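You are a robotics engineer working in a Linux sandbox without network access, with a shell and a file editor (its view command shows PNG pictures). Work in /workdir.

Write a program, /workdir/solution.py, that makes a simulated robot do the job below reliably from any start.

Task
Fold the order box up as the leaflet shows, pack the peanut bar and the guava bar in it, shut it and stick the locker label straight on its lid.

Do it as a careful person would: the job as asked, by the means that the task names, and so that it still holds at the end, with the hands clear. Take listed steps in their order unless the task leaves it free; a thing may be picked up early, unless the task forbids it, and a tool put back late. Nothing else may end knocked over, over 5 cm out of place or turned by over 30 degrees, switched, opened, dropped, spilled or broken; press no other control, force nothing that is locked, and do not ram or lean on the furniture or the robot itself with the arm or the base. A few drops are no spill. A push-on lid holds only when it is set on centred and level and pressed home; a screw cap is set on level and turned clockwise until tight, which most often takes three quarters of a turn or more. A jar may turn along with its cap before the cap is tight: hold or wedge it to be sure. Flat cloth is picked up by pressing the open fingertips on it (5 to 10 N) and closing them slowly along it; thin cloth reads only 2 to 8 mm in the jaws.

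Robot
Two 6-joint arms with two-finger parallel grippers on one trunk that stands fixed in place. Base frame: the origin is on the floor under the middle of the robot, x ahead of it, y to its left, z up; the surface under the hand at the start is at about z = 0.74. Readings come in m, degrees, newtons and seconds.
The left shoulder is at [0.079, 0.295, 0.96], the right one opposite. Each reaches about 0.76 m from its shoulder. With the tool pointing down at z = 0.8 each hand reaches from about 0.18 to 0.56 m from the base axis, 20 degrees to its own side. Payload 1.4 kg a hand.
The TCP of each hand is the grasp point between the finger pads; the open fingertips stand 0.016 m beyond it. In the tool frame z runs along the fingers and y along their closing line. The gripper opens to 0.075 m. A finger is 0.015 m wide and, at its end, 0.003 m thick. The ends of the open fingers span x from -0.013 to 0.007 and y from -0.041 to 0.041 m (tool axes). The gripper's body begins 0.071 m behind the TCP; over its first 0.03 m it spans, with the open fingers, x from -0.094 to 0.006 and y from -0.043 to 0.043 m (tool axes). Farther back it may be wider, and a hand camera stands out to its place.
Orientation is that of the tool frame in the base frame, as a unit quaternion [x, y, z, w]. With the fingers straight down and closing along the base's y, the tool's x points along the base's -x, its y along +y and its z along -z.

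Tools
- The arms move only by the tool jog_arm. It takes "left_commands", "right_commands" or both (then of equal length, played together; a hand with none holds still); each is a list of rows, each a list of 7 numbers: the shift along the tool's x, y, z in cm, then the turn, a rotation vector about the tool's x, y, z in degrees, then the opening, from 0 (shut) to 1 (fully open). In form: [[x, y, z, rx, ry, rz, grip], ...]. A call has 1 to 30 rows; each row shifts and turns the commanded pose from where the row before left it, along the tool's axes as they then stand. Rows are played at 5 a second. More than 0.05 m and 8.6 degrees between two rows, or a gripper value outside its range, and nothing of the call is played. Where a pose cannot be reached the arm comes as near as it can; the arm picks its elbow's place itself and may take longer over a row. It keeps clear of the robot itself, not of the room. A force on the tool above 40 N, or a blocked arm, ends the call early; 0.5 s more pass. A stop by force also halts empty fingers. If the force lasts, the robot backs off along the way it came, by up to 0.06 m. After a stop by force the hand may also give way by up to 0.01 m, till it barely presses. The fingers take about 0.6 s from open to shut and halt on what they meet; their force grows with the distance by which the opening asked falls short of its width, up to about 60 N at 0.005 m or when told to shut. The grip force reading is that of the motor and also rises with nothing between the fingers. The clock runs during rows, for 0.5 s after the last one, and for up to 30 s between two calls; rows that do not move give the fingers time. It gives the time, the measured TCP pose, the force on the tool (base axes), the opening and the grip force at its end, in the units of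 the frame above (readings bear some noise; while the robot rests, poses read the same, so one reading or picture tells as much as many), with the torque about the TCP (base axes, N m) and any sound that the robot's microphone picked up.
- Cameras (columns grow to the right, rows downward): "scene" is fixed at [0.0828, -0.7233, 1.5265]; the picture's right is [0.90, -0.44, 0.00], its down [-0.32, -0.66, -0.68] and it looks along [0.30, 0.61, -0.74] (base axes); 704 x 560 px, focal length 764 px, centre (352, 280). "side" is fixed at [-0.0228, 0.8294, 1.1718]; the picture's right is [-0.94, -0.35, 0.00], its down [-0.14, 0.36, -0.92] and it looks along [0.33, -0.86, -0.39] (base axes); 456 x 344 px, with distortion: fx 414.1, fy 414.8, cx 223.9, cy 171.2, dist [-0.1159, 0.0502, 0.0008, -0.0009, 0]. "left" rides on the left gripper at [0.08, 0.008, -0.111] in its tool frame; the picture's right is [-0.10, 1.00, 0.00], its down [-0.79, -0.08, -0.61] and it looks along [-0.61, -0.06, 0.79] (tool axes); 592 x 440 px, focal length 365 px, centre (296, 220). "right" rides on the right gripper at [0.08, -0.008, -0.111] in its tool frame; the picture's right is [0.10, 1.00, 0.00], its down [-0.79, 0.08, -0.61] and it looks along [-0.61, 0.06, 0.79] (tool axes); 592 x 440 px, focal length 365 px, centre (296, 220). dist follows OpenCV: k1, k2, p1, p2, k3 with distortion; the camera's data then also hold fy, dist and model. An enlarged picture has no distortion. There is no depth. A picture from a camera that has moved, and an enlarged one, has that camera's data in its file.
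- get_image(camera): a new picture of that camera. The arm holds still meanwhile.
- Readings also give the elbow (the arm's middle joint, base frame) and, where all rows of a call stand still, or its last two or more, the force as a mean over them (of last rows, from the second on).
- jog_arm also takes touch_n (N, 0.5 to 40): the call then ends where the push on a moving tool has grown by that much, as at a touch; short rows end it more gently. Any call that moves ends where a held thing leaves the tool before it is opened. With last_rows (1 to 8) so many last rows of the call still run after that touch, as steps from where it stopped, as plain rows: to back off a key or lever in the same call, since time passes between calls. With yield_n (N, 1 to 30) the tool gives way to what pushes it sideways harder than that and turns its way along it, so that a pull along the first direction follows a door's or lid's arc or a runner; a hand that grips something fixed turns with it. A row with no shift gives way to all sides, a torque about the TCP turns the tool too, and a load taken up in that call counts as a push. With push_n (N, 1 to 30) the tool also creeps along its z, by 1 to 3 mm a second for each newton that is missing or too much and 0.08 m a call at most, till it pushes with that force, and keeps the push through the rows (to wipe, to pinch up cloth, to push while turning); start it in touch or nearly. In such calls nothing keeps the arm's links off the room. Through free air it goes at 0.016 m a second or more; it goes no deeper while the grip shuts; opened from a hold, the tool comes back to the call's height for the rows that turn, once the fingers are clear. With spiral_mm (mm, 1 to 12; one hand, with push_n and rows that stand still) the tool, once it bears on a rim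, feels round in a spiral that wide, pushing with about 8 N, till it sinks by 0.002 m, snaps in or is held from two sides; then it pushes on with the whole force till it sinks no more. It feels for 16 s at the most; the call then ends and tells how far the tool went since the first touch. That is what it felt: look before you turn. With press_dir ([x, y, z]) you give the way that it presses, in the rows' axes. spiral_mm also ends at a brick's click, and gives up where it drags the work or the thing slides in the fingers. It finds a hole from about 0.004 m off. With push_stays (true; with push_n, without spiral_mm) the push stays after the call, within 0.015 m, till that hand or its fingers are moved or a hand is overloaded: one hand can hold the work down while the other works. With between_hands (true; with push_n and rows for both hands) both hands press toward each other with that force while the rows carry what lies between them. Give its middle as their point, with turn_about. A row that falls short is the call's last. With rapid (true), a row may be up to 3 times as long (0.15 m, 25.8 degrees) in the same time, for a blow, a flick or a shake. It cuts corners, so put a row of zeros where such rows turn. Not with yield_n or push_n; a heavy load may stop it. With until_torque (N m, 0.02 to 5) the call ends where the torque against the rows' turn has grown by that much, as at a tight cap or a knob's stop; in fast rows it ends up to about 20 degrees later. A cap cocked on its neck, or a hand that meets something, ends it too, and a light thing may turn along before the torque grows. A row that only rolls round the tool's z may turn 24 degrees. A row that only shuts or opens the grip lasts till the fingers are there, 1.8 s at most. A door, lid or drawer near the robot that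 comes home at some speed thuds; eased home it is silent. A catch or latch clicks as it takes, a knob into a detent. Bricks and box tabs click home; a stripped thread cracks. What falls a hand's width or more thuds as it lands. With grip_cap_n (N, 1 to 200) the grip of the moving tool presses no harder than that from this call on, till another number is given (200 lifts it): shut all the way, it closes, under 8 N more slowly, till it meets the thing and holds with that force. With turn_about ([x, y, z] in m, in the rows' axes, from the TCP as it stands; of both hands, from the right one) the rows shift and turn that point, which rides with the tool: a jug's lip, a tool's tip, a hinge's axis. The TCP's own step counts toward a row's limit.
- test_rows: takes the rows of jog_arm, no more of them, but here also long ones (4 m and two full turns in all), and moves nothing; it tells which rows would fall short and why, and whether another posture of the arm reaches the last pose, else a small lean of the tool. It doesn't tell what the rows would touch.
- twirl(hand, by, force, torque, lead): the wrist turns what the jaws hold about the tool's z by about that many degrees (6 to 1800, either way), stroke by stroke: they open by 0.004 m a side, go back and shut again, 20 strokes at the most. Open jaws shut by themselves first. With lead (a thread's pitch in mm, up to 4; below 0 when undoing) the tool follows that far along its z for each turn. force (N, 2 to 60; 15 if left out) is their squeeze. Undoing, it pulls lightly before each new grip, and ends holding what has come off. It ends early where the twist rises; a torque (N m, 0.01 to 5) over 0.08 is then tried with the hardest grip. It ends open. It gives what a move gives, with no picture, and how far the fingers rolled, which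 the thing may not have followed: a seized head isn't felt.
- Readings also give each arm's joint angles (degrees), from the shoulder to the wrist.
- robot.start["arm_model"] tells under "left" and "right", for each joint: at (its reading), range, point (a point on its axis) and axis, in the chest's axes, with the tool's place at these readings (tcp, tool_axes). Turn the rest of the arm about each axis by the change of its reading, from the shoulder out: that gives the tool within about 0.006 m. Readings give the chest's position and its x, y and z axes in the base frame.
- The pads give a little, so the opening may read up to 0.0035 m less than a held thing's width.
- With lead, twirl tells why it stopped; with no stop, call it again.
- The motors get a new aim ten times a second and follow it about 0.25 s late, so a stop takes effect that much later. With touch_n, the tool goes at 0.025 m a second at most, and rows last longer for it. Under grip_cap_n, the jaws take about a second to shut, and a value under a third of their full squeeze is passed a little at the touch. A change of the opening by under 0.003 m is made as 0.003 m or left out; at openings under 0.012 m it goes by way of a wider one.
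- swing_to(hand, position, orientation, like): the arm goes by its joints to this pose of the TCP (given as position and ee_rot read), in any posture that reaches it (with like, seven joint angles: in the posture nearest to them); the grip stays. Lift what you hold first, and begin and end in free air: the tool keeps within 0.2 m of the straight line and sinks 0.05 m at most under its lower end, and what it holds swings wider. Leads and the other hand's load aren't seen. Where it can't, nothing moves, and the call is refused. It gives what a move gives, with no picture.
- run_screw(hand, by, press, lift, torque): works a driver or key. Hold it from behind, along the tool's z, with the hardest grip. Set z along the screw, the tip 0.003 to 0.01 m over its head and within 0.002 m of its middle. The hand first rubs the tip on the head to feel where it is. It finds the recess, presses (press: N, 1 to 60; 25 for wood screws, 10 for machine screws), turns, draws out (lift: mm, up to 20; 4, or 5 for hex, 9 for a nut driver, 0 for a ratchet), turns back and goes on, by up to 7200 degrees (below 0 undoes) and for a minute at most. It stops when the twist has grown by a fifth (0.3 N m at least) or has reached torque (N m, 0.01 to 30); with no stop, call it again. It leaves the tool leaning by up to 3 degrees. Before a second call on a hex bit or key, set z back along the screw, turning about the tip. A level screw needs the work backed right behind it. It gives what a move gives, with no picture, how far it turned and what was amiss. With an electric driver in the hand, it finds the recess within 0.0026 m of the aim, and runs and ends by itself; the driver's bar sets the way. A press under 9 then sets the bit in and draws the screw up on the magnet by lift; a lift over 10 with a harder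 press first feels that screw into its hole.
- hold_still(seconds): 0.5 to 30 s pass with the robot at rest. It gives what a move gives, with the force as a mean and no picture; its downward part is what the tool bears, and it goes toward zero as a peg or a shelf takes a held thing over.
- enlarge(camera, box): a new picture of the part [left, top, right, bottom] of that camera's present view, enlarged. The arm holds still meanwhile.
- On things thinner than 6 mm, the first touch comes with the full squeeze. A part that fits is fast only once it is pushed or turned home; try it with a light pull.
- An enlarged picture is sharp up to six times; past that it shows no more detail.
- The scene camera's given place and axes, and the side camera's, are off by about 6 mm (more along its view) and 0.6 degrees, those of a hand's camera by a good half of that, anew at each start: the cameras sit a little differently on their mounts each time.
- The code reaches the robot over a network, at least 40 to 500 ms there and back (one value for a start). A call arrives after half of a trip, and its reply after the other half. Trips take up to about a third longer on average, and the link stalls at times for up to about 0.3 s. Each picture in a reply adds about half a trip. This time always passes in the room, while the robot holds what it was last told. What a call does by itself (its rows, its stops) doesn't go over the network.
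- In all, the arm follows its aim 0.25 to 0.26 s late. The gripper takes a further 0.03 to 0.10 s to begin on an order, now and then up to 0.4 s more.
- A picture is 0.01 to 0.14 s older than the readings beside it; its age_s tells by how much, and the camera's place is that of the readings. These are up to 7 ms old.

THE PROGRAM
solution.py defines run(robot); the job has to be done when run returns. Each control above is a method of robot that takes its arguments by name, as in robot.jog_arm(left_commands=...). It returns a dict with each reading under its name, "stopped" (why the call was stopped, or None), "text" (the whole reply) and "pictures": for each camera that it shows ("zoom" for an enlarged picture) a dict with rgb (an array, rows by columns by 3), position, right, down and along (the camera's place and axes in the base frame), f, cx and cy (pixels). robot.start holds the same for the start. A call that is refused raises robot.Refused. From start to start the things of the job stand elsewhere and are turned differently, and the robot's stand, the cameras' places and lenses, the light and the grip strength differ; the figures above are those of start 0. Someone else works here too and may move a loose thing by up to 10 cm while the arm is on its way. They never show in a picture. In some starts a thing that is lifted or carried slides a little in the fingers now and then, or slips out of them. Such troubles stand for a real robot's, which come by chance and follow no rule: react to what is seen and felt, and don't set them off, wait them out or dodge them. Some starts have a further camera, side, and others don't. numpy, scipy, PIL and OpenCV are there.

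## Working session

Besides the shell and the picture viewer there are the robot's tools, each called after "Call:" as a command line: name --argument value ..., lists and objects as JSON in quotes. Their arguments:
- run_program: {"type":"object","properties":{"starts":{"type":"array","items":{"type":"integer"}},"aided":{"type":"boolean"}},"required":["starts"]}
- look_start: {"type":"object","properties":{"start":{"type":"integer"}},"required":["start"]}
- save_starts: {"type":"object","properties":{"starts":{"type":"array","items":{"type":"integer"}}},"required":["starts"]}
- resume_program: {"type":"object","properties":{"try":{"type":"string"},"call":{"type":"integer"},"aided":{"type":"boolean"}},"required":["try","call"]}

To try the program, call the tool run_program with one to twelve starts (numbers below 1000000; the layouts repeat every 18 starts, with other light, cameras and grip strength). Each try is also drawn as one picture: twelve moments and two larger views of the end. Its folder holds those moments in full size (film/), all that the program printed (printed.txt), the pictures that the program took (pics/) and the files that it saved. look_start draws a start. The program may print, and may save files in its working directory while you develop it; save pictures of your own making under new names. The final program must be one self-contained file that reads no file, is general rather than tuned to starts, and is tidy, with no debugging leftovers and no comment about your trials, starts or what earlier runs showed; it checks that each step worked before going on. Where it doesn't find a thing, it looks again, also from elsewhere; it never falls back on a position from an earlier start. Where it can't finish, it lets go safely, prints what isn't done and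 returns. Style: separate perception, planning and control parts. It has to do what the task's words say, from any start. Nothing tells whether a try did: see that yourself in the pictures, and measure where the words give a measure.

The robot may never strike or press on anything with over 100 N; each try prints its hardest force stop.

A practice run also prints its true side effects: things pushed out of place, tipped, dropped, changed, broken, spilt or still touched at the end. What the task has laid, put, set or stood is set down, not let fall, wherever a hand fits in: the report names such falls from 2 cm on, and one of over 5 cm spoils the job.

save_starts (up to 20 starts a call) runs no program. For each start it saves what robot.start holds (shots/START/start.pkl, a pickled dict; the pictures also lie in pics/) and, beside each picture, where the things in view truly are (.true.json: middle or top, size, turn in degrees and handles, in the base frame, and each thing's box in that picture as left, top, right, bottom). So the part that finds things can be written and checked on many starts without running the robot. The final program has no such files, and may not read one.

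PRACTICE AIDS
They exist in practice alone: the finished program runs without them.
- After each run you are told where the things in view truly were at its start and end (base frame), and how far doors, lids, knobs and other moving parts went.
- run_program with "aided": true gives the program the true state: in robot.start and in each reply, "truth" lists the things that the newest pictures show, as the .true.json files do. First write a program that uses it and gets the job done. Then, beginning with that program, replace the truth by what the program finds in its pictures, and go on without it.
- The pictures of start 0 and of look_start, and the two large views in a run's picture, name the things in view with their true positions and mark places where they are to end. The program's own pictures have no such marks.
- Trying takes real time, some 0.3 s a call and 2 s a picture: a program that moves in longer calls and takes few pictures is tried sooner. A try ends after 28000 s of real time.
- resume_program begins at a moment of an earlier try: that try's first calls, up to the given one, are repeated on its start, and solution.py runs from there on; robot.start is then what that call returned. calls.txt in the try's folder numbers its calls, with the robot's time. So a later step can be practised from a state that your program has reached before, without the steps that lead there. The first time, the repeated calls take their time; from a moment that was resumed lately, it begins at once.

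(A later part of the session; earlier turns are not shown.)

```bash
cd /workdir && cat src/h_job.py
```

```text
# ==============================================================================================
# THE JOB
# ==============================================================================================

ON_BACK_WALL = partial(press_holds, spots=[(100, v, 1.5) for v in (-75, -40, 40, 75)])
ON_BOTTOM = partial(press_holds, spots=[(25, v, 1.5, 90) for v in (-100, -50, 50, 100)])
ON_SIDE_PANELS = partial(press_holds, spots=[(10, -190, 1.5, 0), (10, 190, 1.5, 0)])
ON_SIDES = partial(press_holds, spots=[(10, -190, 1.5, 0), (10, 190, 1.5, 0), (0, -100, 1.5, 90), (0, 100, 1.5, 90)])

FRONT = ["front", "left front ear", "right front ear"]
BITTEN = FRONT + ["bottom"]
WALLS = {"front": (front_wall_folds, FRONT), "back": (back_wall_folds, ["tuck", "lid", "back"])}
EARS = ["left back ear", "left front ear", "right back ear", "right front ear"]
LABEL_BALLS = chain_of_balls((-25, 0, 15, 18), (25, 0, 15, 18), 3)
TRIES = 4


def expect(condition, otherwise):
    if not condition:
        raise Failure(otherwise)


class Job:
    def __init__(self, robot):
        self.world = World()
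        self.hands = Hands(Body(robot), self.world)
        self.eyes, self.planner = Eyes(self.hands), self.hands.planner
        self.surveyed = self.labelled = False

    def stages(self):
        """What is to be done, how it is done, and how to tell that it is."""
        def bent(name, least):
            return lambda: self.world.angles[name] >= least

        return [("finding the things", self.find_things, lambda: self.surveyed),
                ("breaking the creases", self.break_creases, bent("front", 18)),
                ("front wall", partial(self.raise_wall, "front"), bent("front", 85)),
                ("back wall", partial(self.raise_wall, "back"), bent("back", 85)),
                *((ear, partial(self.fold_ear, ear), bent(ear, least)) for least in (70, 84) for ear in EARS),
                *((side + " side wall", partial(self.roll_side, side), partial(self.is_latched, side)) for side in SIDES),
                *(("packing the " + bar, partial(self.pack, bar), partial(self.is_packed, bar)) for bar in BARS),
                *((side + " wing", partial(self.fold_wing, side), bent(side + " wing", 86)) for side in SIDES),
                ("shutting the lid", self.shut_lid, bent("lid", 83)),
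                ("label", self.stick_label, lambda: self.labelled)]

    def is_latched(self, side):
        return side + " inner" in self.world.fast

    def is_packed(self, name):
        return name not in self.world.bars

    def attempt(self, what, act, is_done):
        """Works at a stage until it is done; after a try that fails, the hands are freed and the box is seen afresh."""
        for tries_left in reversed(range(TRIES)):
            try:
                if tries_left < TRIES - 1:
                    self.free_hands()
                    if self.surveyed:
                        self.eyes.look(reach=15)
                if not is_done():
                    act()
                return expect(is_done(), "it didn't hold")
            except Failure:
                if not tries_left:
                    raise

    def free_hands(self):
        hands = self.hands
        for side in sorted(SIDES, key=lambda side: bool(hands.holding) and hands.holding.side == side):
            hands.withdraw(side)
        hands.park(*SIDES)

    def prepare(self, ways, touched, holds=None):
        """Chooses among the ways to make a move on the box and those to hold it meanwhile, takes the hold
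        and brings the other hand to its start. Gives the move for the box as it is seen from there."""
        world, hands = self.world, self.hands

        def approached(move):
            hands.approach(move)
            self.eyes.look([*self.eyes.fixed, move.side])
            return apart(world.box, planned) < 0.01 and replace(move, steps=moved(move.steps, world.box @ inv(planned)))

        for _ in range(TRIES):
            planned = world.box
            if holds:
                move, hold = self.planner.best_with_hold(ways(world), touched, hands.with_present(holds(world)))
            else:
                move, hold = self.planner.best(ways(world), touched), None
            if not hands.has_hold(hold):
                hands.let_go()
                hold = hold and approached(hold)
                if hold:
                    hands.take_hold(hold)
                if (holds and not hold) or "bottom" in world.worked:
                    continue
            move = approached(move)
            if move:
                return move
            hands.let_go()
        raise Failure("the box doesn't stay where it is")

    def make(self, ways, touched, holds=None):
        move = self.prepare(ways, touched, holds)
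        self.hands.lead(move.side, move.steps)
        self.eyes.look()

    def keep_in_place(self):
        """Takes the box back to its work place if it has got away from there."""
        distance, angle = gap(self.world.box, work_place(self.world))
        if distance > 0.02 or angle > 6:
            move = self.prepare(partial(box_returns, goal=work_place(self.world)), FRONT)
            self.hands.lead(move.side, move.steps)
            self.eyes.look(reach=15)

    def find_things(self):
        self.hands.park(*SIDES)
        self.eyes.find_blank()
        self.eyes.survey()
        self.eyes.measure_arms()
        self.eyes.survey()
        self.surveyed = True

    def first_place_cost(self, box):
        world = copy(self.world)
        world.box, world.bars = box, {}
        try:
            move, _ = Planner(world, self.hands.arms).best_with_hold(first_folds(world, work_place(world)), BITTEN, ON_BACK_WALL(world))
        except Failure:
            return np.inf
        return move.cost + first_place_costs(world, [box])[0]

    def place_blank(self):
        """Moves the bars out of the way and slides the flat blank to where its first fold can be made."""
        world = self.world
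        least, goal = min(((self.first_place_cost(box), box) for box in first_places(world)), key=lambda entry: entry[0])
        for strokes in range(14):
            course = blank_course(world, goal)
            is_placed = self.first_place_cost(world.box) < least + 1.5 + 0.3 * strokes
            points = needed_room(world, [world.box] if is_placed else course)
            name = min(BARS, key=lambda bar: bar_room(world.bars[bar], points))
            if bar_room(world.bars[name], points) < 0.008:
                self.shift_bar(name, points)
            elif is_placed:
                return
            else:
                self.slide_blank(course[:4])
            self.eyes.look(reach=20)
        raise Failure("the flat box doesn't slide into place")

    def slide_blank(self, course):
        world, hands = self.world, self.hands
        left = self.planner.best(slides(world, course, "left"), ())
        right = self.planner.best_beside(slides(world, course, "right"), (), left)
        for move in (left, right):
            hands.travel(move.side, move.steps[0].tip, 0.0)
        if self.eyes.look(list(self.eyes.fixed)) < 0.008:
            hands.body.follow(left=left.steps, right=right.steps)
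            world.box = course[-1]

    def break_creases(self):
        world, hands = self.world, self.hands
        self.place_blank()
        goal = work_place(world)
        move = self.prepare(partial(first_folds, goal=goal), BITTEN, ON_BACK_WALL)
        bite, fold, carry = sections(move)
        hands.lead(move.side, bite)
        self.eyes.look()
        expect(world.angles["bottom"] > 2, "the finger slipped off the front edge")
        hands.lead(move.side, fold)
        hands.let_go()
        hands.park(OTHER[move.side])
        self.eyes.look()
        expect(world.angles["bottom"] > 20, "the front wall isn't in the fingers")
        hands.lead(move.side, carry)
        self.eyes.look(reach=15)

    def raise_wall(self, name):
        """Bends a wall so far over that it springs back to upright."""
        world, hands, (ways, touched) = self.world, self.hands, WALLS[name]
        self.keep_in_place()
        move = self.prepare(partial(ways, goal=EARS_LANDED), touched, ON_BOTTOM if name == "front" else ON_SIDE_PANELS)
        bending, release = sections(move)
        hands.lead(move.side, bending)
        for force in np.arange(8, 27, 2.5):
            hands.lead(move.side, [wall_press(world, name, bending[-1], force, 3.0)])
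            self.eyes.look()
            if world.angles[name] > UPRIGHT / KEPT - 1.5:
                break
        hands.lead(move.side, [replace(wall_press(world, name, bending[-1], force / 2), dwell=SETTING)] + release)
        self.eyes.look()

    def fold_ear(self, name):
        self.keep_in_place()
        self.make(partial(ear_folds, name=name, goal=150), [name], ON_SIDES)

    def straighten_walls(self, holds):
        for name, (ways, touched) in WALLS.items():
            for goal in (92, 96):
                if self.world.angles[name] < UPRIGHT - 2.5:
                    self.make(partial(ways, goal=goal), touched, holds)

    def roll_side(self, side):
        world, body, other, panels = self.world, self.hands.body, OTHER[side], side_panels(side)
        self.keep_in_place()
        if self.is_latched(other):
            holds = partial(press_holds, spots=[(-10, SIGN[other] * 88, 59.6)], force=13.0)
        else:
            holds = partial(press_holds, spots=[(u, SIGN[other] * 93, 1.5, 90) for u in (0, 12, 25)])
        if "click" not in body.heard:
            if world.angles[panels[0]] < 8:
                self.make(partial(side_lifts, side=side), panels[:3], holds)
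                expect(world.angles[panels[0]] >= 8, "the finger slipped off the side panel's edge")
            if not self.is_latched(other):
                self.straighten_walls(holds)
            self.make(partial(side_rolls, side=side), panels, holds)
            expect(world.angles[panels[0]] > 80, "the side wall sprang back")
        self.make(partial(top_presses, side=side), panels)
        expect("click" in body.heard, "the tabs didn't click into their slots")
        world.angles.update(dict.fromkeys(panels, 90.0))
        world.fast, body.heard = world.fast | set(panels), ""

    def reach_for(self, name, place, ways, touched):
        """Brings a hand to the start of the best way to take a thing. Gives that move for the
        thing as it is seen from there, and the thing's pose."""
        for _ in range(TRIES):
            planned, move = place, self.planner.best(ways(place), touched)
            self.hands.approach(move)
            place = self.eyes.locate(name, planned, [move.side])
            if apart(place, planned, 0.04) < 0.012:
                taking, rest = sections(move)
                return replace(move, steps=moved(taking, place @ inv(planned)) + rest), place
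        raise Failure("the %s doesn't stay where it is" % name)

    def carry_bar(self, name, ways, into_box=False):
        """Takes a bar to where the best of the ways leads, and tells the pose that it should then have."""
        world, hands = self.world, self.hands
        move, world.bars[name] = self.reach_for(name, world.bars[name], ways, [name])
        (taking, laying), side, arm = sections(move), move.side, hands.arms[move.side]
        hands.lead(side, taking)
        expect(0.04 < arm.opening < 0.058, "the %s isn't in the fingers" % name)
        world.carried, planned, held = name, world.box, inv(taking[-2].tip) @ world.bars[name]
        load = np.column_stack([apply(held, BAR_BALLS[:, :3]), BAR_BALLS[:, 3]])
        try:
            hands.travel(side, laying[0].tip, load=load)
            if into_box:
                self.eyes.look()
                laying = moved(laying, world.box @ inv(planned))
        except Failure:
            hands.travel(side, taking[-1].tip, load=load)
            hands.lead(side, [Step(taking[-2].tip, pace=0.004)])
            raise
        finally:
            world.carried = None
        expect(arm.opening > 0.01, "the %s slipped out of the fingers" % name)
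        hands.lead(side, laying)
        return next(step.tip for step in laying if step.squeeze) @ held

    def shift_bar(self, name, points):
        laid = self.carry_bar(name, partial(bar_shifts, goals=bar_rests(self.world, name, points)))
        self.hands.park(*SIDES)
        self.world.bars[name] = self.eyes.locate(name, laid)

    def can_pack(self, name, across):
        try:
            return self.planner.best(bar_packs(self.world, self.world.bars[name], across), [name]).cost < 5
        except Failure:
            return False

    def pack(self, name):
        world, across = self.world, (-32, 32)[BARS.index(name)]
        self.keep_in_place()
        self.hands.park(*SIDES)
        world.bars.update({bar: self.eyes.locate(bar, place) for bar, place in world.bars.items()})
        for _ in range(2):
            if not self.can_pack(name, across):
                self.shift_bar(name, around(world.corners(), 0.04) * [1, 1, 0] + TABLE * Z)
        self.carry_bar(name, partial(bar_packs, world, across=across), into_box=True)
        expect(self.eyes.is_in_box(name), "the %s isn't seen in the box" % name)
        del world.bars[name]

    def fold_wing(self, side):
        self.keep_in_place()
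        self.make(partial(wing_folds, side=side, goal=168), [side + " wing"], partial(front_holds, side=OTHER[side]))

    def shut_lid(self):
        world, hands = self.world, self.hands
        self.keep_in_place()
        if world.angles["tuck"] < 55:
            self.make(partial(tuck_folds, goal=122), ["tuck"])
            expect(world.angles["tuck"] >= 55, "the tuck flap sprang back")
        move = self.prepare(lid_shuts, ["tuck", "lid"])
        tucking, pressing = sections(move)
        hands.lead(move.side, tucking)
        self.eyes.look()
        expect(world.angles["lid"] > 66 and 94 < world.angles["tuck"] < 132, "the tuck flap isn't inside the front wall")
        hands.lead(move.side, pressing)
        self.eyes.look(reach=12)

    def stick_label(self):
        world, hands, eyes = self.world, self.hands, self.eyes
        move, label = self.reach_for("label", world.label, partial(label_takes, world), ["feeder", "lid"])
        side = move.side
        hands.lead(side, sections(move)[0])
        hands.travel(side, shifted(label_grip(lid_middle(world), *move.note), 0.03 * Z), load=LABEL_BALLS)
        eyes.look()
        laying = label_laying(world, side, label_grip(lid_middle(world), *move.note))
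        hold = self.planner.best_beside(label_holds(world, OTHER[side]), ["lid"], laying)
        down, out = sections(laying)
        hands.lead(side, down)
        hands.travel(hold.side, hold.steps[0].tip, 0.0)
        hands.take_hold(hold)
        hands.lead(side, out)
        hands.park(side)
        hands.let_go()
        self.make(label_rubs, ["lid"])
        hands.park(*SIDES)
        lid = lid_middle(world)
        found = (eyes.spot(camera, "label", lid, lid[2, 3]) for camera in (*eyes.fixed, *SIDES))
        self.labelled = any(label is not None and apart(label, lid) < 0.012 for label in found)


def run(robot):
    job = Job(robot)
    stages = job.stages()
    try:
        while stages:
            job.attempt(*stages[0])
            stages.pop(0)
    except (Failure, robot.Refused) as failure:
        print("Stopped at '%s': %s. Not done: %s." % (stages[0][0], failure, ", ".join(stage[0] for stage in stages)))
        try:
            job.free_hands()
        except (Failure, robot.Refused) as failure:
            print("The hands aren't clear: %s." % failure)
```

```bash
cd /workdir && cat src/f2_moves.py src/g1_hands.py src/g0_body.py
```

```text
BAR_BALLS = np.vstack([chain_of_balls((-34, y, 0, 10), (34, y, 0, 10), 4) for y in (-17, 17)])


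def bar_grips(bar, hand_leans):
    """Ways to take a bar by its long sides: the tip pose in the bar's frame, and the steps up to the lift."""
    for side, turn, lean in product(SIDES, (0, 180), hand_leans):
        held = standing(hand(0, lean), np.array([-0.005, 0, -0.004]), 0.06)
        grasp = bar @ pose(rot(Z, turn)) @ held
        yield side, lean, held, [Step(drawn_back(grasp, 0.075), WIDEST), Step(drawn_back(grasp, 0.025), WIDEST, exact=True),
                                 Step(grasp, WIDEST, pace=0.005), Step(grasp, squeeze=5.0),
                                 Step(shifted(grasp, 0.015 * Z), check=True)]


def bar_packs(world, bar, across):
    """Ways to lay a bar from front to back in the tray, this many mm left of its middle. The hand
    leans toward the robot there, so that it clears the lid."""
    moves = []
    for side, lean, held, steps in bar_grips(bar, [(-30, 0), (-36, 0)]):
        def laid(back, height, opening=0.0, inward=0.0, **more):
            place = np.array([back, across - np.sign(across) * inward, height + 10]) * MM
            return Step(world.box @ pose(p=place) @ held, opening, **more)

        steps = steps + [laid(-2, 80, inward=10), laid(-2, 66, inward=5, exact=True), laid(0, 8), laid(9, 4, pace=0.004),
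                         laid(9, 0, push=-3 * Z, pace=0.003), laid(9, 0), laid(9, 0, 0.06, squeeze=FULL_GRIP),
                         laid(2, 25, 0.06), laid(-6, 80, 0.06, 10)]
        moves.append(Move(side, steps, (lean[0] / 60) ** 2, lean))
    return moves


def bar_shifts(bar, goals):
    """Ways to put a bar down elsewhere on the table; each goal comes with its cost."""
    moves = []
    for side, lean, held, steps in bar_grips(bar, list(product((-45, -30, -15, 0, 15, 25), (0, -12, 12)))):
        for cost, goal in goals:
            laid = goal @ held
            ending = [Step(shifted(laid, 0.015 * Z)), Step(laid, push=-3 * Z, pace=0.004), Step(laid),
                      Step(laid, WIDEST, squeeze=FULL_GRIP), Step(shifted(laid, 0.05 * Z), WIDEST)]
            moves.append(Move(side, steps + ending, cost + (lean[0] / 40) ** 2 + (lean[1] / 10) ** 2, (lean, goal[:2, 3])))
    return moves


def front_holds(world, side):
    """Ways to hold the tray by pinching its front wall."""
    moves = []
    for out in (38, 30, 46):
        def at(height, opening, press=0.0, **more):
            R = world.box[:3, :3] @ hand(-SIGN[side] * 90, (0, SIGN[side] * out))
            return Step(pose(R, apply(world.box, np.array([-56.5, SIGN[side] * 38, height]) * MM)), opening * MM, -press * Z, **more)

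        steps = [at(85, 34), at(33, 34, exact=True), at(33, 0, squeeze=25.0), at(33, 0, 12)]
        moves.append(Move(side, steps, abs(out - 38) / 16, out, ["front"]))
    return moves


# The left hand's heading and lean as it sweeps a wing from 0 to 165 degrees
WING_SWEEP = [(70, 8, 50), (60, -12, 45), (50, -28, 34), (45, -42, 22)]


def wing_folds(world, side, goal):
    name, mirror = side + " wing", SIGN[side]
    course, moves = there_and_back(world.angles[name], goal, 22), []
    states = [{name: angle, "lid": world.angles["lid"] + 8 * effort * cos(angle * 0.75)} for angle, effort, _ in course]
    frames = [world.frames(**state)[name] for state in states]
    for turn in (0, -20, 20):
        steps = []
        for (angle, effort, is_goal), state, frame in zip(course, states, frames):
            heading, ahead, out = (np.interp(angle, np.linspace(0, 165, 4), column) for column in zip(*WING_SWEEP))
            tip = pose(world.box[:3, :3] @ hand(mirror * (heading + turn), (ahead, mirror * out)), apply(frame, [0.158, mirror * 0.117, 0]))
            steps.append(Step(against(frame, name, tip, -frame[:3, 2])[0], 0.0, 2.8 * effort * frame[:3, 2], state,
                              dwell=is_goal * SETTING, tracked=effort == 1))
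        first, last = (shifted(steps[i].tip, -0.015 * frames[i][:3, 2]) for i in (0, -1))
        clear = 0.04 * mirror * world.box[:3, 1] + 0.02 * Z
        steps = [Step(shifted(first, clear)), Step(first, exact=True)] + steps
        steps += [Step(tip, angles=steps[-1].angles) for tip in (last, shifted(last, clear))]
        moves.append(Move(side, steps, abs(turn) / 40, turn))
    return moves


def tuck_folds(world, goal):
    """Ways to pinch the tuck flap of the upright lid and bend it forward; the upper finger alone then
    presses it on, along the lid, so that the lid's own crease stays as it is."""
    leaning = {"lid": -3.0}
    upright, hinge, moves, start = Hinge(world, "tuck"), Hinge(world, "tuck", **leaning), [], world.angles["tuck"]
    for side, flip, slant, along in product(SIDES, (1, -1), (15, 30, 45), (0, 20, 40)):
        finger = OuterFinger(hinge, 53.4, -SIGN[side] * along, flip, -SIGN[side] * slant)

        def pressing(angle, force, **more):
            tilt, overlap, opening, back = (np.interp(angle, [100, goal], ends) for ends in ((16, 22), (19, 24), (20, 32), (0.1, 0.4)))
            step = finger.under(angle, tilt, overlap, opening, pace=0.005, **more)
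            return replace(step, push=force * (back * world.box[:3, 0] - Z))

        grip = Step(pose(astride(upright, start, flip, finger.slant), upright.point(finger.along, 39, start)))
        steps = [Step(drawn_back(grip.tip, 0.05), 0.04), Step(grip.tip, 0.04, exact=True), grip, grip]
        folds = carried(world, "tuck", grip, [{"tuck": a, **leaning} for a in span(start, 80, 21)[1:]])
        steps += [replace(step, push=-6.5 * sin(step.angles["tuck"]) * Z) for step in folds]
        steps += [pressing(105, 6), pressing(goal, 5.5, dwell=SETTING), pressing(95, 1.5), pressing(70, 0)]
        steps += [replace(steps[-1], tip=drawn_back(shifted(steps[-1].tip, 0.008 * Z), by)) for by in (0.0, 0.05)]
        moves.append(Move(side, steps, (slant / 60) ** 2, (flip, slant, along)))
    return moves


def lid_shuts(world):
    """Ways to shut the lid: one finger bends the tuck flap far in, the other closes on the lid behind
    it, and the two carry that wedge down until the flap is inside the front wall. The rear finger
    then presses the lid home."""
    moves, lid, tuck = [], max(world.angles["lid"], 0.0), world.angles["tuck"]
    for side, slant in product(SIDES, (15, 25, 35)):
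        def facing(lean):
            R = world.box[:3, :3] @ rot(Y, -lean) @ hand(-90 * SIGN[side], (0, slant * SIGN[side]))
            return R, SIGN[side] * R[:, 1]

        def on(name, beyond, state):
            frame = world.frames(**state)[name]
            return apply(frame, np.array([223.6 + beyond, SIGN[side] * 32, -1.5]) * MM), frame[:3, 2]

        def wedge(down, bent, spare, push=0.0, clear=0.0, **more):
            state = {"lid": down, "tuck": bent}
            R, rearward = facing(max(down - 38, 0))
            (front, _), (ridge, inward) = on("tuck", 30, state), on("lid", 0, state)
            opening = min((ridge - front) @ inward / (rearward @ inward) + spare * MM, WIDEST)
            return Step(pose(R, front + rearward * opening / 2 + clear * MM * Z), opening, -push * Z, state, 0.005, **more)

        def pressing(down, lean, push, clear=0.0, **more):
            state = {"lid": down, "tuck": 100.0}
            R, rearward = facing(lean)
            return Step(pose(R, on("lid", -32, state)[0] - 0.02 * rearward + clear * MM * Z), 0.04, -push * Z, state, 0.005, **more)

        steps = [wedge(lid, tuck, 30, clear=35), wedge(lid, tuck, 30, clear=15, exact=True)]
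        steps += [wedge(lid + 3, 85, 20, 2, tracked=True), wedge(lid + 8, 105, 10, 2.8, tracked=True)]
        steps += [wedge(down, np.interp(down, [20, 45], [108, 116]), 0, np.interp(down, [20, 60], [3, 1.8]), tracked=True)
                  for down in span(lid + 20, 75, 16)]
        steps[-1].check = True
        steps += [pressing(76, 15, 2), pressing(78, -6, 2), pressing(90, -6, 3), pressing(91, -6, 10, dwell=SETTING),
                  pressing(90, -6, 0), pressing(90, -6, 0, 50)]
        moves.append(Move(side, steps, abs(slant - 25) / 30, slant))
    return moves


def label_grip(label, angle, flip, skew, slant):
    """The tip pose that pinches the label's near edge by its faces, with the hand raised by the angle."""
    R = rot(Z, skew) @ rot(Y, angle - 90) @ hand(-90 * flip, (0, slant))
    return label @ pose(R, (-0.011, 0, 0.003))


def lid_middle(world):
    return pose(world.box[:3, :3], apply(world.frames()["lid"], [0.1689, 0, -CARD / 2]))


def label_takes(world, label):
    """Ways to pinch the part of the label that stands out from the feeder and to peel it off; each
    ends in the pose in which that grip lays it on the lid."""
    moves = []
    for side, way in product(SIDES, product((40, 48, 56, 64), (1, -1), (-30, -15, 0, 15, 30, 40), (0, -15, -30))):
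        grip, laid = label_grip(label, *way), label_grip(lid_middle(world), *way)
        under = shifted(grip, -0.004 * Z)
        steps = [Step(drawn_back(grip, 0.06), 0.04), Step(drawn_back(under, 0.025), 0.04), Step(under, 0.04, exact=True),
                 Step(grip, 0.02), Step(grip, 0.01), Step(grip, squeeze=25.0), Step(drawn_back(shifted(grip, 0.012 * Z), 0.002), pace=0.003),
                 Step(drawn_back(shifted(grip, 0.03 * Z), 0.02), pace=0.004, check=True), Step(shifted(laid, 0.05 * Z)), Step(laid)]
        moves.append(Move(side, steps, ((way[0] - 35) / 25) ** 2 + (way[2] / 35) ** 2 + (way[3] / 50) ** 2, way))
    return moves


def label_laying(world, side, laid):
    """The steps that lay the label down, and those that draw the lower finger out from under it."""
    opened = shifted(laid, 0.005 * laid[:3, 1] * np.sign(laid[2, 1]))
    out = shifted(opened, -0.025 * unit(laid[:3, 2] * [1, 1, 0] + world.box[:3, 0]))
    return Move(side, [Step(shifted(laid, 0.03 * Z)), Step(shifted(laid, 0.02 * Z), exact=True), Step(laid, pace=0.003),
                       Step(laid, push=-2 * Z, check=True), Step(opened, 0.01), Step(opened, 0.01, squeeze=FULL_GRIP),
                       Step(out, 0.01, pace=0.003), Step(drawn_back(out, 0.03), 0.01)])


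def label_holds(world, side):
    """Ways to press the label's far part on the lid while the other hand still has its near edge."""
    moves, lid = [], lid_middle(world)
    for heading, ahead, out in product((-90, -60, -30, 0), (0, 12, 24), (25, 40)):
        tip = lid @ standing(hand(SIGN[side] * heading, (ahead, SIGN[side] * out)), np.array([0.012, SIGN[side] * 0.024, 0]))
        steps = [Step(drawn_back(tip, 0.045)), Step(shifted(tip, 0.008 * Z), exact=True), Step(tip, pace=0.003), Step(tip, push=-6 * Z)]
        moves.append(Move(side, steps, (out / 80) ** 2, (heading, ahead, out)))
    return moves


def label_rubs(world):
    """Ways to rub the label on, row by row: the fingers press on its middle and spread to its ends."""
    moves, lid = [], lid_middle(world)
    for side, lean in product(SIDES, (0, -12, -24)):
        steps = []
        for row in (0.015, 0.0, -0.015):
            tip = lid @ standing(hand(0, (lean, 0)), row * X)
            steps += [Step(shifted(tip, 0.008 * Z), 0.004, exact=True), Step(tip, 0.004, pace=0.003)]
            steps += [Step(tip, opening, -7 * Z) for opening in np.linspace(0.004, 0.066, 7)]
            steps += [steps[-1], Step(tip, 0.066), Step(shifted(tip, 0.01 * Z), 0.066)]
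        moves.append(Move(side, [Step(shifted(steps[0].tip, 0.03 * Z))] + steps, (lean / 24) ** 2, lean))
    return moves
MIDDLE = np.array([0.38, 0.04, TABLE])  # of the work place


def lookout(side, bearing, distance=0.28):
    """A tip pose beside the work place from which the hand's camera looks over it."""
    way = np.array([cos(bearing), SIGN[side] * sin(bearing), 0.0])
    return pose(hand(SIGN[side] * bearing + 180, 30 * way), MIDDLE + distance * way + 0.19 * Z)


def sections(move):
    """The steps of a move, parted after each one at which the outcome is checked."""
    ends = [0] + [i + 1 for i, step in enumerate(move.steps[:-1]) if step.check] + [None]
    return [move.steps[a:b] for a, b in zip(ends, ends[1:])]


def moved(steps, by):
    return [replace(step, tip=by @ step.tip, push=by[:3, :3] @ step.push) for step in steps]


class Hands:
    """Planned moves of the two hands."""

    def __init__(self, body, world):
        self.body, self.world, self.arms = body, world, body.arms
        self.planner = Planner(world, body.arms)
        self.holding = None
        self.rests = {side: self._choose_rest(side) for side in SIDES}

    def _choose_rest(self, side):
        """The lookout at which the arm hides the least from the scene camera."""
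        eye, chain, moves = self.body.robot.start["pictures"]["scene"]["position"], self.arms[side].chain, []
        spots = MIDDLE + np.array(list(product((-0.07, 0.07), (-0.15, 0, 0.15), (0, 0.12))))
        sight = spots[:, None] + unit(eye - spots)[:, None] * np.arange(0, 0.8, 0.02)[:, None]
        for bearing, distance in product(range(70, 125, 10), (0.28, 0.34)):
            tip = lookout(side, bearing, distance)
            room = ball_gaps((sight, 0.0), arm_balls(chain, np.nan_to_num(chain.inverse(tip)), WIDEST))
            moves.append(Move(side, [Step(tip, WIDEST)], 5 * np.mean(room < 0) + ((bearing - 95) / 50) ** 2 + distance))
        return self.planner.best(moves, ()).steps[0].tip

    def travel(self, side, goal, opening=None, load=None):
        arm = self.arms[side]
        opening = arm.aimed_opening if opening is None else opening
        joints, _ = self.planner.way(side, goal, max(opening, arm.opening), load)
        tips = arm.chain.forward(joints)
        progress = np.r_[0, np.cumsum([max(d / 0.03, a / 6.5) for d, a in map(gap, tips[:-1], tips[1:])])]
        count = int(progress[-1]) + 2
        marks = np.r_[np.arange(1, count - 1), count - 1.3, count - 1] / (count - 1) * progress[-1]
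        joints = np.array([np.interp(marks, progress, column) for column in joints.T]).T
        openings = np.interp(marks, [0, progress[-1] * 0.8 + 1e-9], [arm.aimed_opening, opening])
        arm.trim = np.zeros(6)
        self.body.follow(**{side: [Step(tip, o, pace=0.04) for tip, o in zip(arm.chain.forward(joints), openings)]})

    def is_parked(self, side):
        return gap(self.arms[side].aim, self.rests[side])[0] < 0.01

    def park(self, *sides):
        for side in sides:
            if not self.is_parked(side):
                self.travel(side, self.rests[side], WIDEST)

    def approach(self, move):
        """Brings a hand to the start of its move; the other one is parked unless it holds the box."""
        if not self.holding:
            self.park(OTHER[move.side])
        self.travel(move.side, move.steps[0].tip, move.steps[0].opening)

    def with_present(self, holds):
        """The holds, and the one that is already taken if it is like one of them."""
        is_alike = self.holding and any((hold.side, hold.note) == (self.holding.side, self.holding.note) for hold in holds)
        return holds + [replace(self.holding, cost=-0.3)] if is_alike else holds

    def has_hold(self, hold):
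        return bool(self.holding and hold) and self.holding.side == hold.side and self.holding.steps is hold.steps

    def take_hold(self, hold):
        self.lead(hold.side, hold.steps)
        self.holding = hold

    def let_go(self):
        if self.holding:
            (first, *_, last), side, self.holding = self.holding.steps, self.holding.side, None
            opening = [Step(last.tip, first.opening, squeeze=FULL_GRIP)] * (first.opening != last.opening)
            self.lead(side, [Step(last.tip, last.opening), *opening, first])

    def withdraw(self, side):
        """Takes a hand off whatever it bears on or pinches."""
        arm = self.arms[side]
        if self.holding and self.holding.side == side:
            self.let_go()
        elif not self.is_parked(side):
            tip, opening = arm.tip, min(arm.opening + 0.015, WIDEST)
            steps = [Step(tip, arm.aimed_opening), Step(tip, opening, squeeze=FULL_GRIP)]
            moves = [Move(side, steps + [Step(shifted(drawn_back(tip, s * back), s * up * Z), opening) for s in (0.5, 1.0)], -back)
                     for back, up in ((0.06, 0.0), (0.05, 0.02), (0.025, 0.04), (0.0, 0.05), (0.02, 0.0), (0.0, 0.02))]
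            self.lead(side, self.planner.best(moves, None).steps)

    def lead(self, side, steps):
        arm, stretch = self.arms[side], []
        for step, following in zip(steps, steps[1:] + [None]):
            self.world.angles.update(step.angles)
            self.world.worked.update(step.angles)
            if step.box is not None:
                self.world.box = step.box
            if step.squeeze:
                self.body.squeeze(side, step.squeeze, step.opening)
                continue
            stretch.append(step)
            if step.exact or step.dwell or step.tracked or not following or following.squeeze:
                arm.trim = arm.trim * stretch[0].tracked
                for part in [stretch] + [[step, step]] * bool(step.tracked and step.dwell):
                    self.body.follow(**{side: part}, **self._bracing(side, part))
                    if step.tracked:
                        arm.make_up(0.7)
                stretch = []
            if step.exact:
                self.body.settle(side)
            if step.dwell:
                self.body.call("hold_still", seconds=step.dwell)

    def _bracing(self, side, steps):
        """Steps for the holding hand, which takes up a part of the other's sideways push."""
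        if not self.holding or self.holding.side == side:
            return {}
        held = self.holding.steps[-1]
        pushes = [step.push * [0.5, 0.5, 0] for step in steps]
        return {OTHER[side]: [replace(held, push=held.push - p / max(1, np.linalg.norm(p) / 6)) for p in pushes]}
# ==============================================================================================
# CONTROL: the soft arms, aimed so that the fingertips go where they should
# ==============================================================================================

BREAKAWAY = 0.15  # degrees of travel over which a joint's friction turns round


def trailing(side, q, slip):
    """The degrees by which each joint trails its command when it has last moved that way."""
    load = AS_BUILT[side].gravity_torque(q)
    band = [0.43, 0.27, 0.32, 0.85, 0.82, 0.68] + np.abs(load) * [0, 0.14, 0.14, 0.27, 0.49, 0]
    return band * slip + [-0.09, 0.07, -0.28, 0.22, -0.03, -0.01] + load * [0, -0.03, -0.01, -0.09, -0.34, 0]


def read_pose(reply, side):
    """Where the motors say that the fingertips are."""
    return pose(Rotation.from_quat(reply[side + "_ee_rot"]).as_matrix(), reply[side + "_position"]) @ TCP_TO_TIP


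class Arm:
    def __init__(self, side, reply):
        self.side, self.built = side, AS_BUILT[side]
        self.model = ArmModel(side, inv(read_pose(reply, side)) @ camera_pose(reply["pictures"][side]))
        self.slip = np.zeros(6)  # the way in which each joint has last moved
        self.read(reply)
        self.aimed_opening = min(self.opening, WIDEST)
        self.restart(read_pose(reply, side))

    def read(self, reply):
        q = joints_from_reading(self.side, reply[self.side + "_joint angles"])
        J = self.built.jacobian(q, TCP_TO_TIP[2, 3])
        finer = np.array(reply[self.side + "_position"]) - (self.built.forward(q) @ TIP_TO_TCP)[:3, 3]
        self.q = q + np.degrees(J.T @ np.linalg.solve(J @ J.T + 0.002 * np.eye(3), finer))
        self.opening = reply[self.side + "_opening"]

    def restart(self, command):
        self.command, self.slip, self.trim, self.push = command, np.zeros(6), np.zeros(6), np.zeros(3)
        self.aim, self.aimed_q = self.tip, self.q.copy()

    @property
    def chain(self):
        return self.model.chain

    @property
    def true_joints(self):
        return self.q + self.model.error(self.q, self.slip)

    @property
    def tip(self):
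        return self.chain.forward(self.true_joints)

    def command_for(self, tip, push):
        """The pose to ask for so that, past friction and give, the tips get there with that force."""
        q = self.chain.inverse(tip)
        if np.isnan(q).any():
            raise Failure("out of the arm's reach")
        q = q - self.model.error(q, np.zeros(6))
        self.slip = np.clip(self.slip + (q - self.aimed_q) / BREAKAWAY, -1, 1)
        self.aim, self.aimed_q, self.push = tip, q, push
        lead = trailing(self.side, q, self.slip) - self.model.play * self.slip + self.trim
        return self.built.forward(np.clip(q + lead + push @ self.built.give(q), JOINT_LOW - 3, JOINT_HIGH + 3))

    def make_up(self, share, most=4.0):
        """Trims the command by a share of what the joints lack, up to so many newtons' worth."""
        miss = share * (self.aimed_q - self.q - self.model.play * self.slip)
        slip = np.clip(self.slip + miss / BREAKAWAY, -1, 1)
        trim, self.slip = self.trim + miss - (slip - self.slip) * BREAKAWAY, slip
        force = np.linalg.lstsq(self.built.give(self.q).T, trim, rcond=None)[0]
        self.trim = trim / max(1.0, np.linalg.norm(force) / most)

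    def exerted(self):
        """The force of the fingertips, judged by how far the joints trail their commands."""
        lag = self.built.inverse(self.command) - self.q - trailing(self.side, self.q, self.slip)
        return np.linalg.lstsq(self.built.give(self.q).T, lag, rcond=None)[0]


class Body:
    """Both arms and the cameras."""

    def __init__(self, robot):
        self.robot = robot
        self.arms = {side: Arm(side, robot.start) for side in SIDES}
        self.heard = ""

    def call(self, name, **arguments):
        reply = getattr(self.robot, name)(**arguments)
        if "left_position" in reply:
            for arm in self.arms.values():
                arm.read(reply)
            self.heard += reply["text"]
        return reply

    def follow(self, **steps):
        """Leads one hand, or both together, through their steps."""
        now = {side: Step(self.arms[side].aim, self.arms[side].aimed_opening, self.arms[side].push) for side in steps}
        course = []
        for goals in zip(*steps.values()):
            goals = dict(zip(steps, goals))
            count = 1
            for side, goal in goals.items():
                distance, angle = gap(now[side].tip, goal.tip)
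                change = np.linalg.norm((goal.push - now[side].push) * [1, 1, 0.25])
                count = max(count, *np.ceil([distance / goal.pace, angle / 7, change / 1.5,
                                             abs(goal.opening - now[side].opening) / 0.025]).astype(int))
            course += [{side: Step(blend(now[side].tip, goal.tip, s), (1 - s) * now[side].opening + s * goal.opening,
                                   (1 - s) * now[side].push + s * goal.push) for side, goal in goals.items()}
                       for s in np.arange(1, count + 1) / count]
            now = goals
        while course:
            course = course[self._play(course):]

    def _rows(self, goals):
        """The rows that take each hand on to its goal."""
        ends = {side: (self.arms[side].command, self.arms[side].command_for(goal.tip, goal.push))
                for side, goal in goals.items()}
        count = max(int(max(distance / 0.048, angle / 8.3)) + 1 for distance, angle in (gap(*e) for e in ends.values()))
        rows = [{} for _ in range(count)]
        for side, (start, end) in ends.items():
            arm = self.arms[side]
            arm.aimed_opening = float(np.clip(goals[side].opening, 0, WIDEST))
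            for i, row in enumerate(rows):
                command = blend(start, end, (i + 1) / count)
                change, arm.command = TCP_TO_TIP @ inv(arm.command) @ command @ TIP_TO_TCP, command
                row[side] = [*(100 * change[:3, 3]).tolist(), *np.degrees(log_rot(change[:3, :3])).tolist(),
                             arm.aimed_opening / WIDEST]
        return rows

    def _play(self, course):
        """Plays as much of the course as one call takes and tells how many of its goals that was."""
        rows, reached = [], []
        while len(rows) < 26 and len(set(reached)) < len(course):
            more = self._rows(course[len(set(reached))])
            rows, reached = rows + more, reached + [len(set(reached)) + 1] * len(more)
        reply = self.call("jog_arm", **{side + "_commands": [row[side] for row in rows] for side in course[0]})
        if not reply["stopped"] and "out of reach" not in reply["text"]:
            return reached[-1]
        for side in course[0]:
            self._regain(side, reply)
        parted = re.search(r"row (\d+).*left the tool", reply["stopped"] or "")
        if not parted:
            raise Failure("a move ended early: %s" % (reply["stopped"] or "out of reach"))
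        return reached[min(int(parted[1]), len(rows)) - 1]

    def _regain(self, side, reply):
        """After a move that was cut short, makes the commanded pose known again."""
        arm, here = self.arms[side], read_pose(reply, side)
        try:
            self.call("swing_to", hand=side, position=(here @ TIP_TO_TCP)[:3, 3].tolist(), like=joints_to_reading(side, arm.q),
                      orientation=Rotation.from_matrix(here[:3, :3]).as_quat().tolist())
        except self.robot.Refused:
            pass
        arm.restart(here)

    def squeeze(self, side, force=200.0, opening=0.0, rows=4):
        """Shuts the fingers to this opening, with no more than this force from now on."""
        self.arms[side].aimed_opening = opening
        self.call("jog_arm", grip_cap_n=force, **{side + "_commands": [[0.0] * 6 + [opening / WIDEST]] * rows})

    def settle(self, side, tolerance=0.002, tries=2):
        """In free air, trims the command until the tips are at their aim."""
        arm = self.arms[side]
        for _ in range(tries):
            if np.linalg.norm((arm.tip - arm.aim)[:3, 3] * [1, 1, 0.4]) < tolerance:
                break
            arm.make_up(0.6)
            self.follow(**{side: [Step(arm.aim, arm.aimed_opening)] * 2})
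        arm.trim = np.zeros(6)
```

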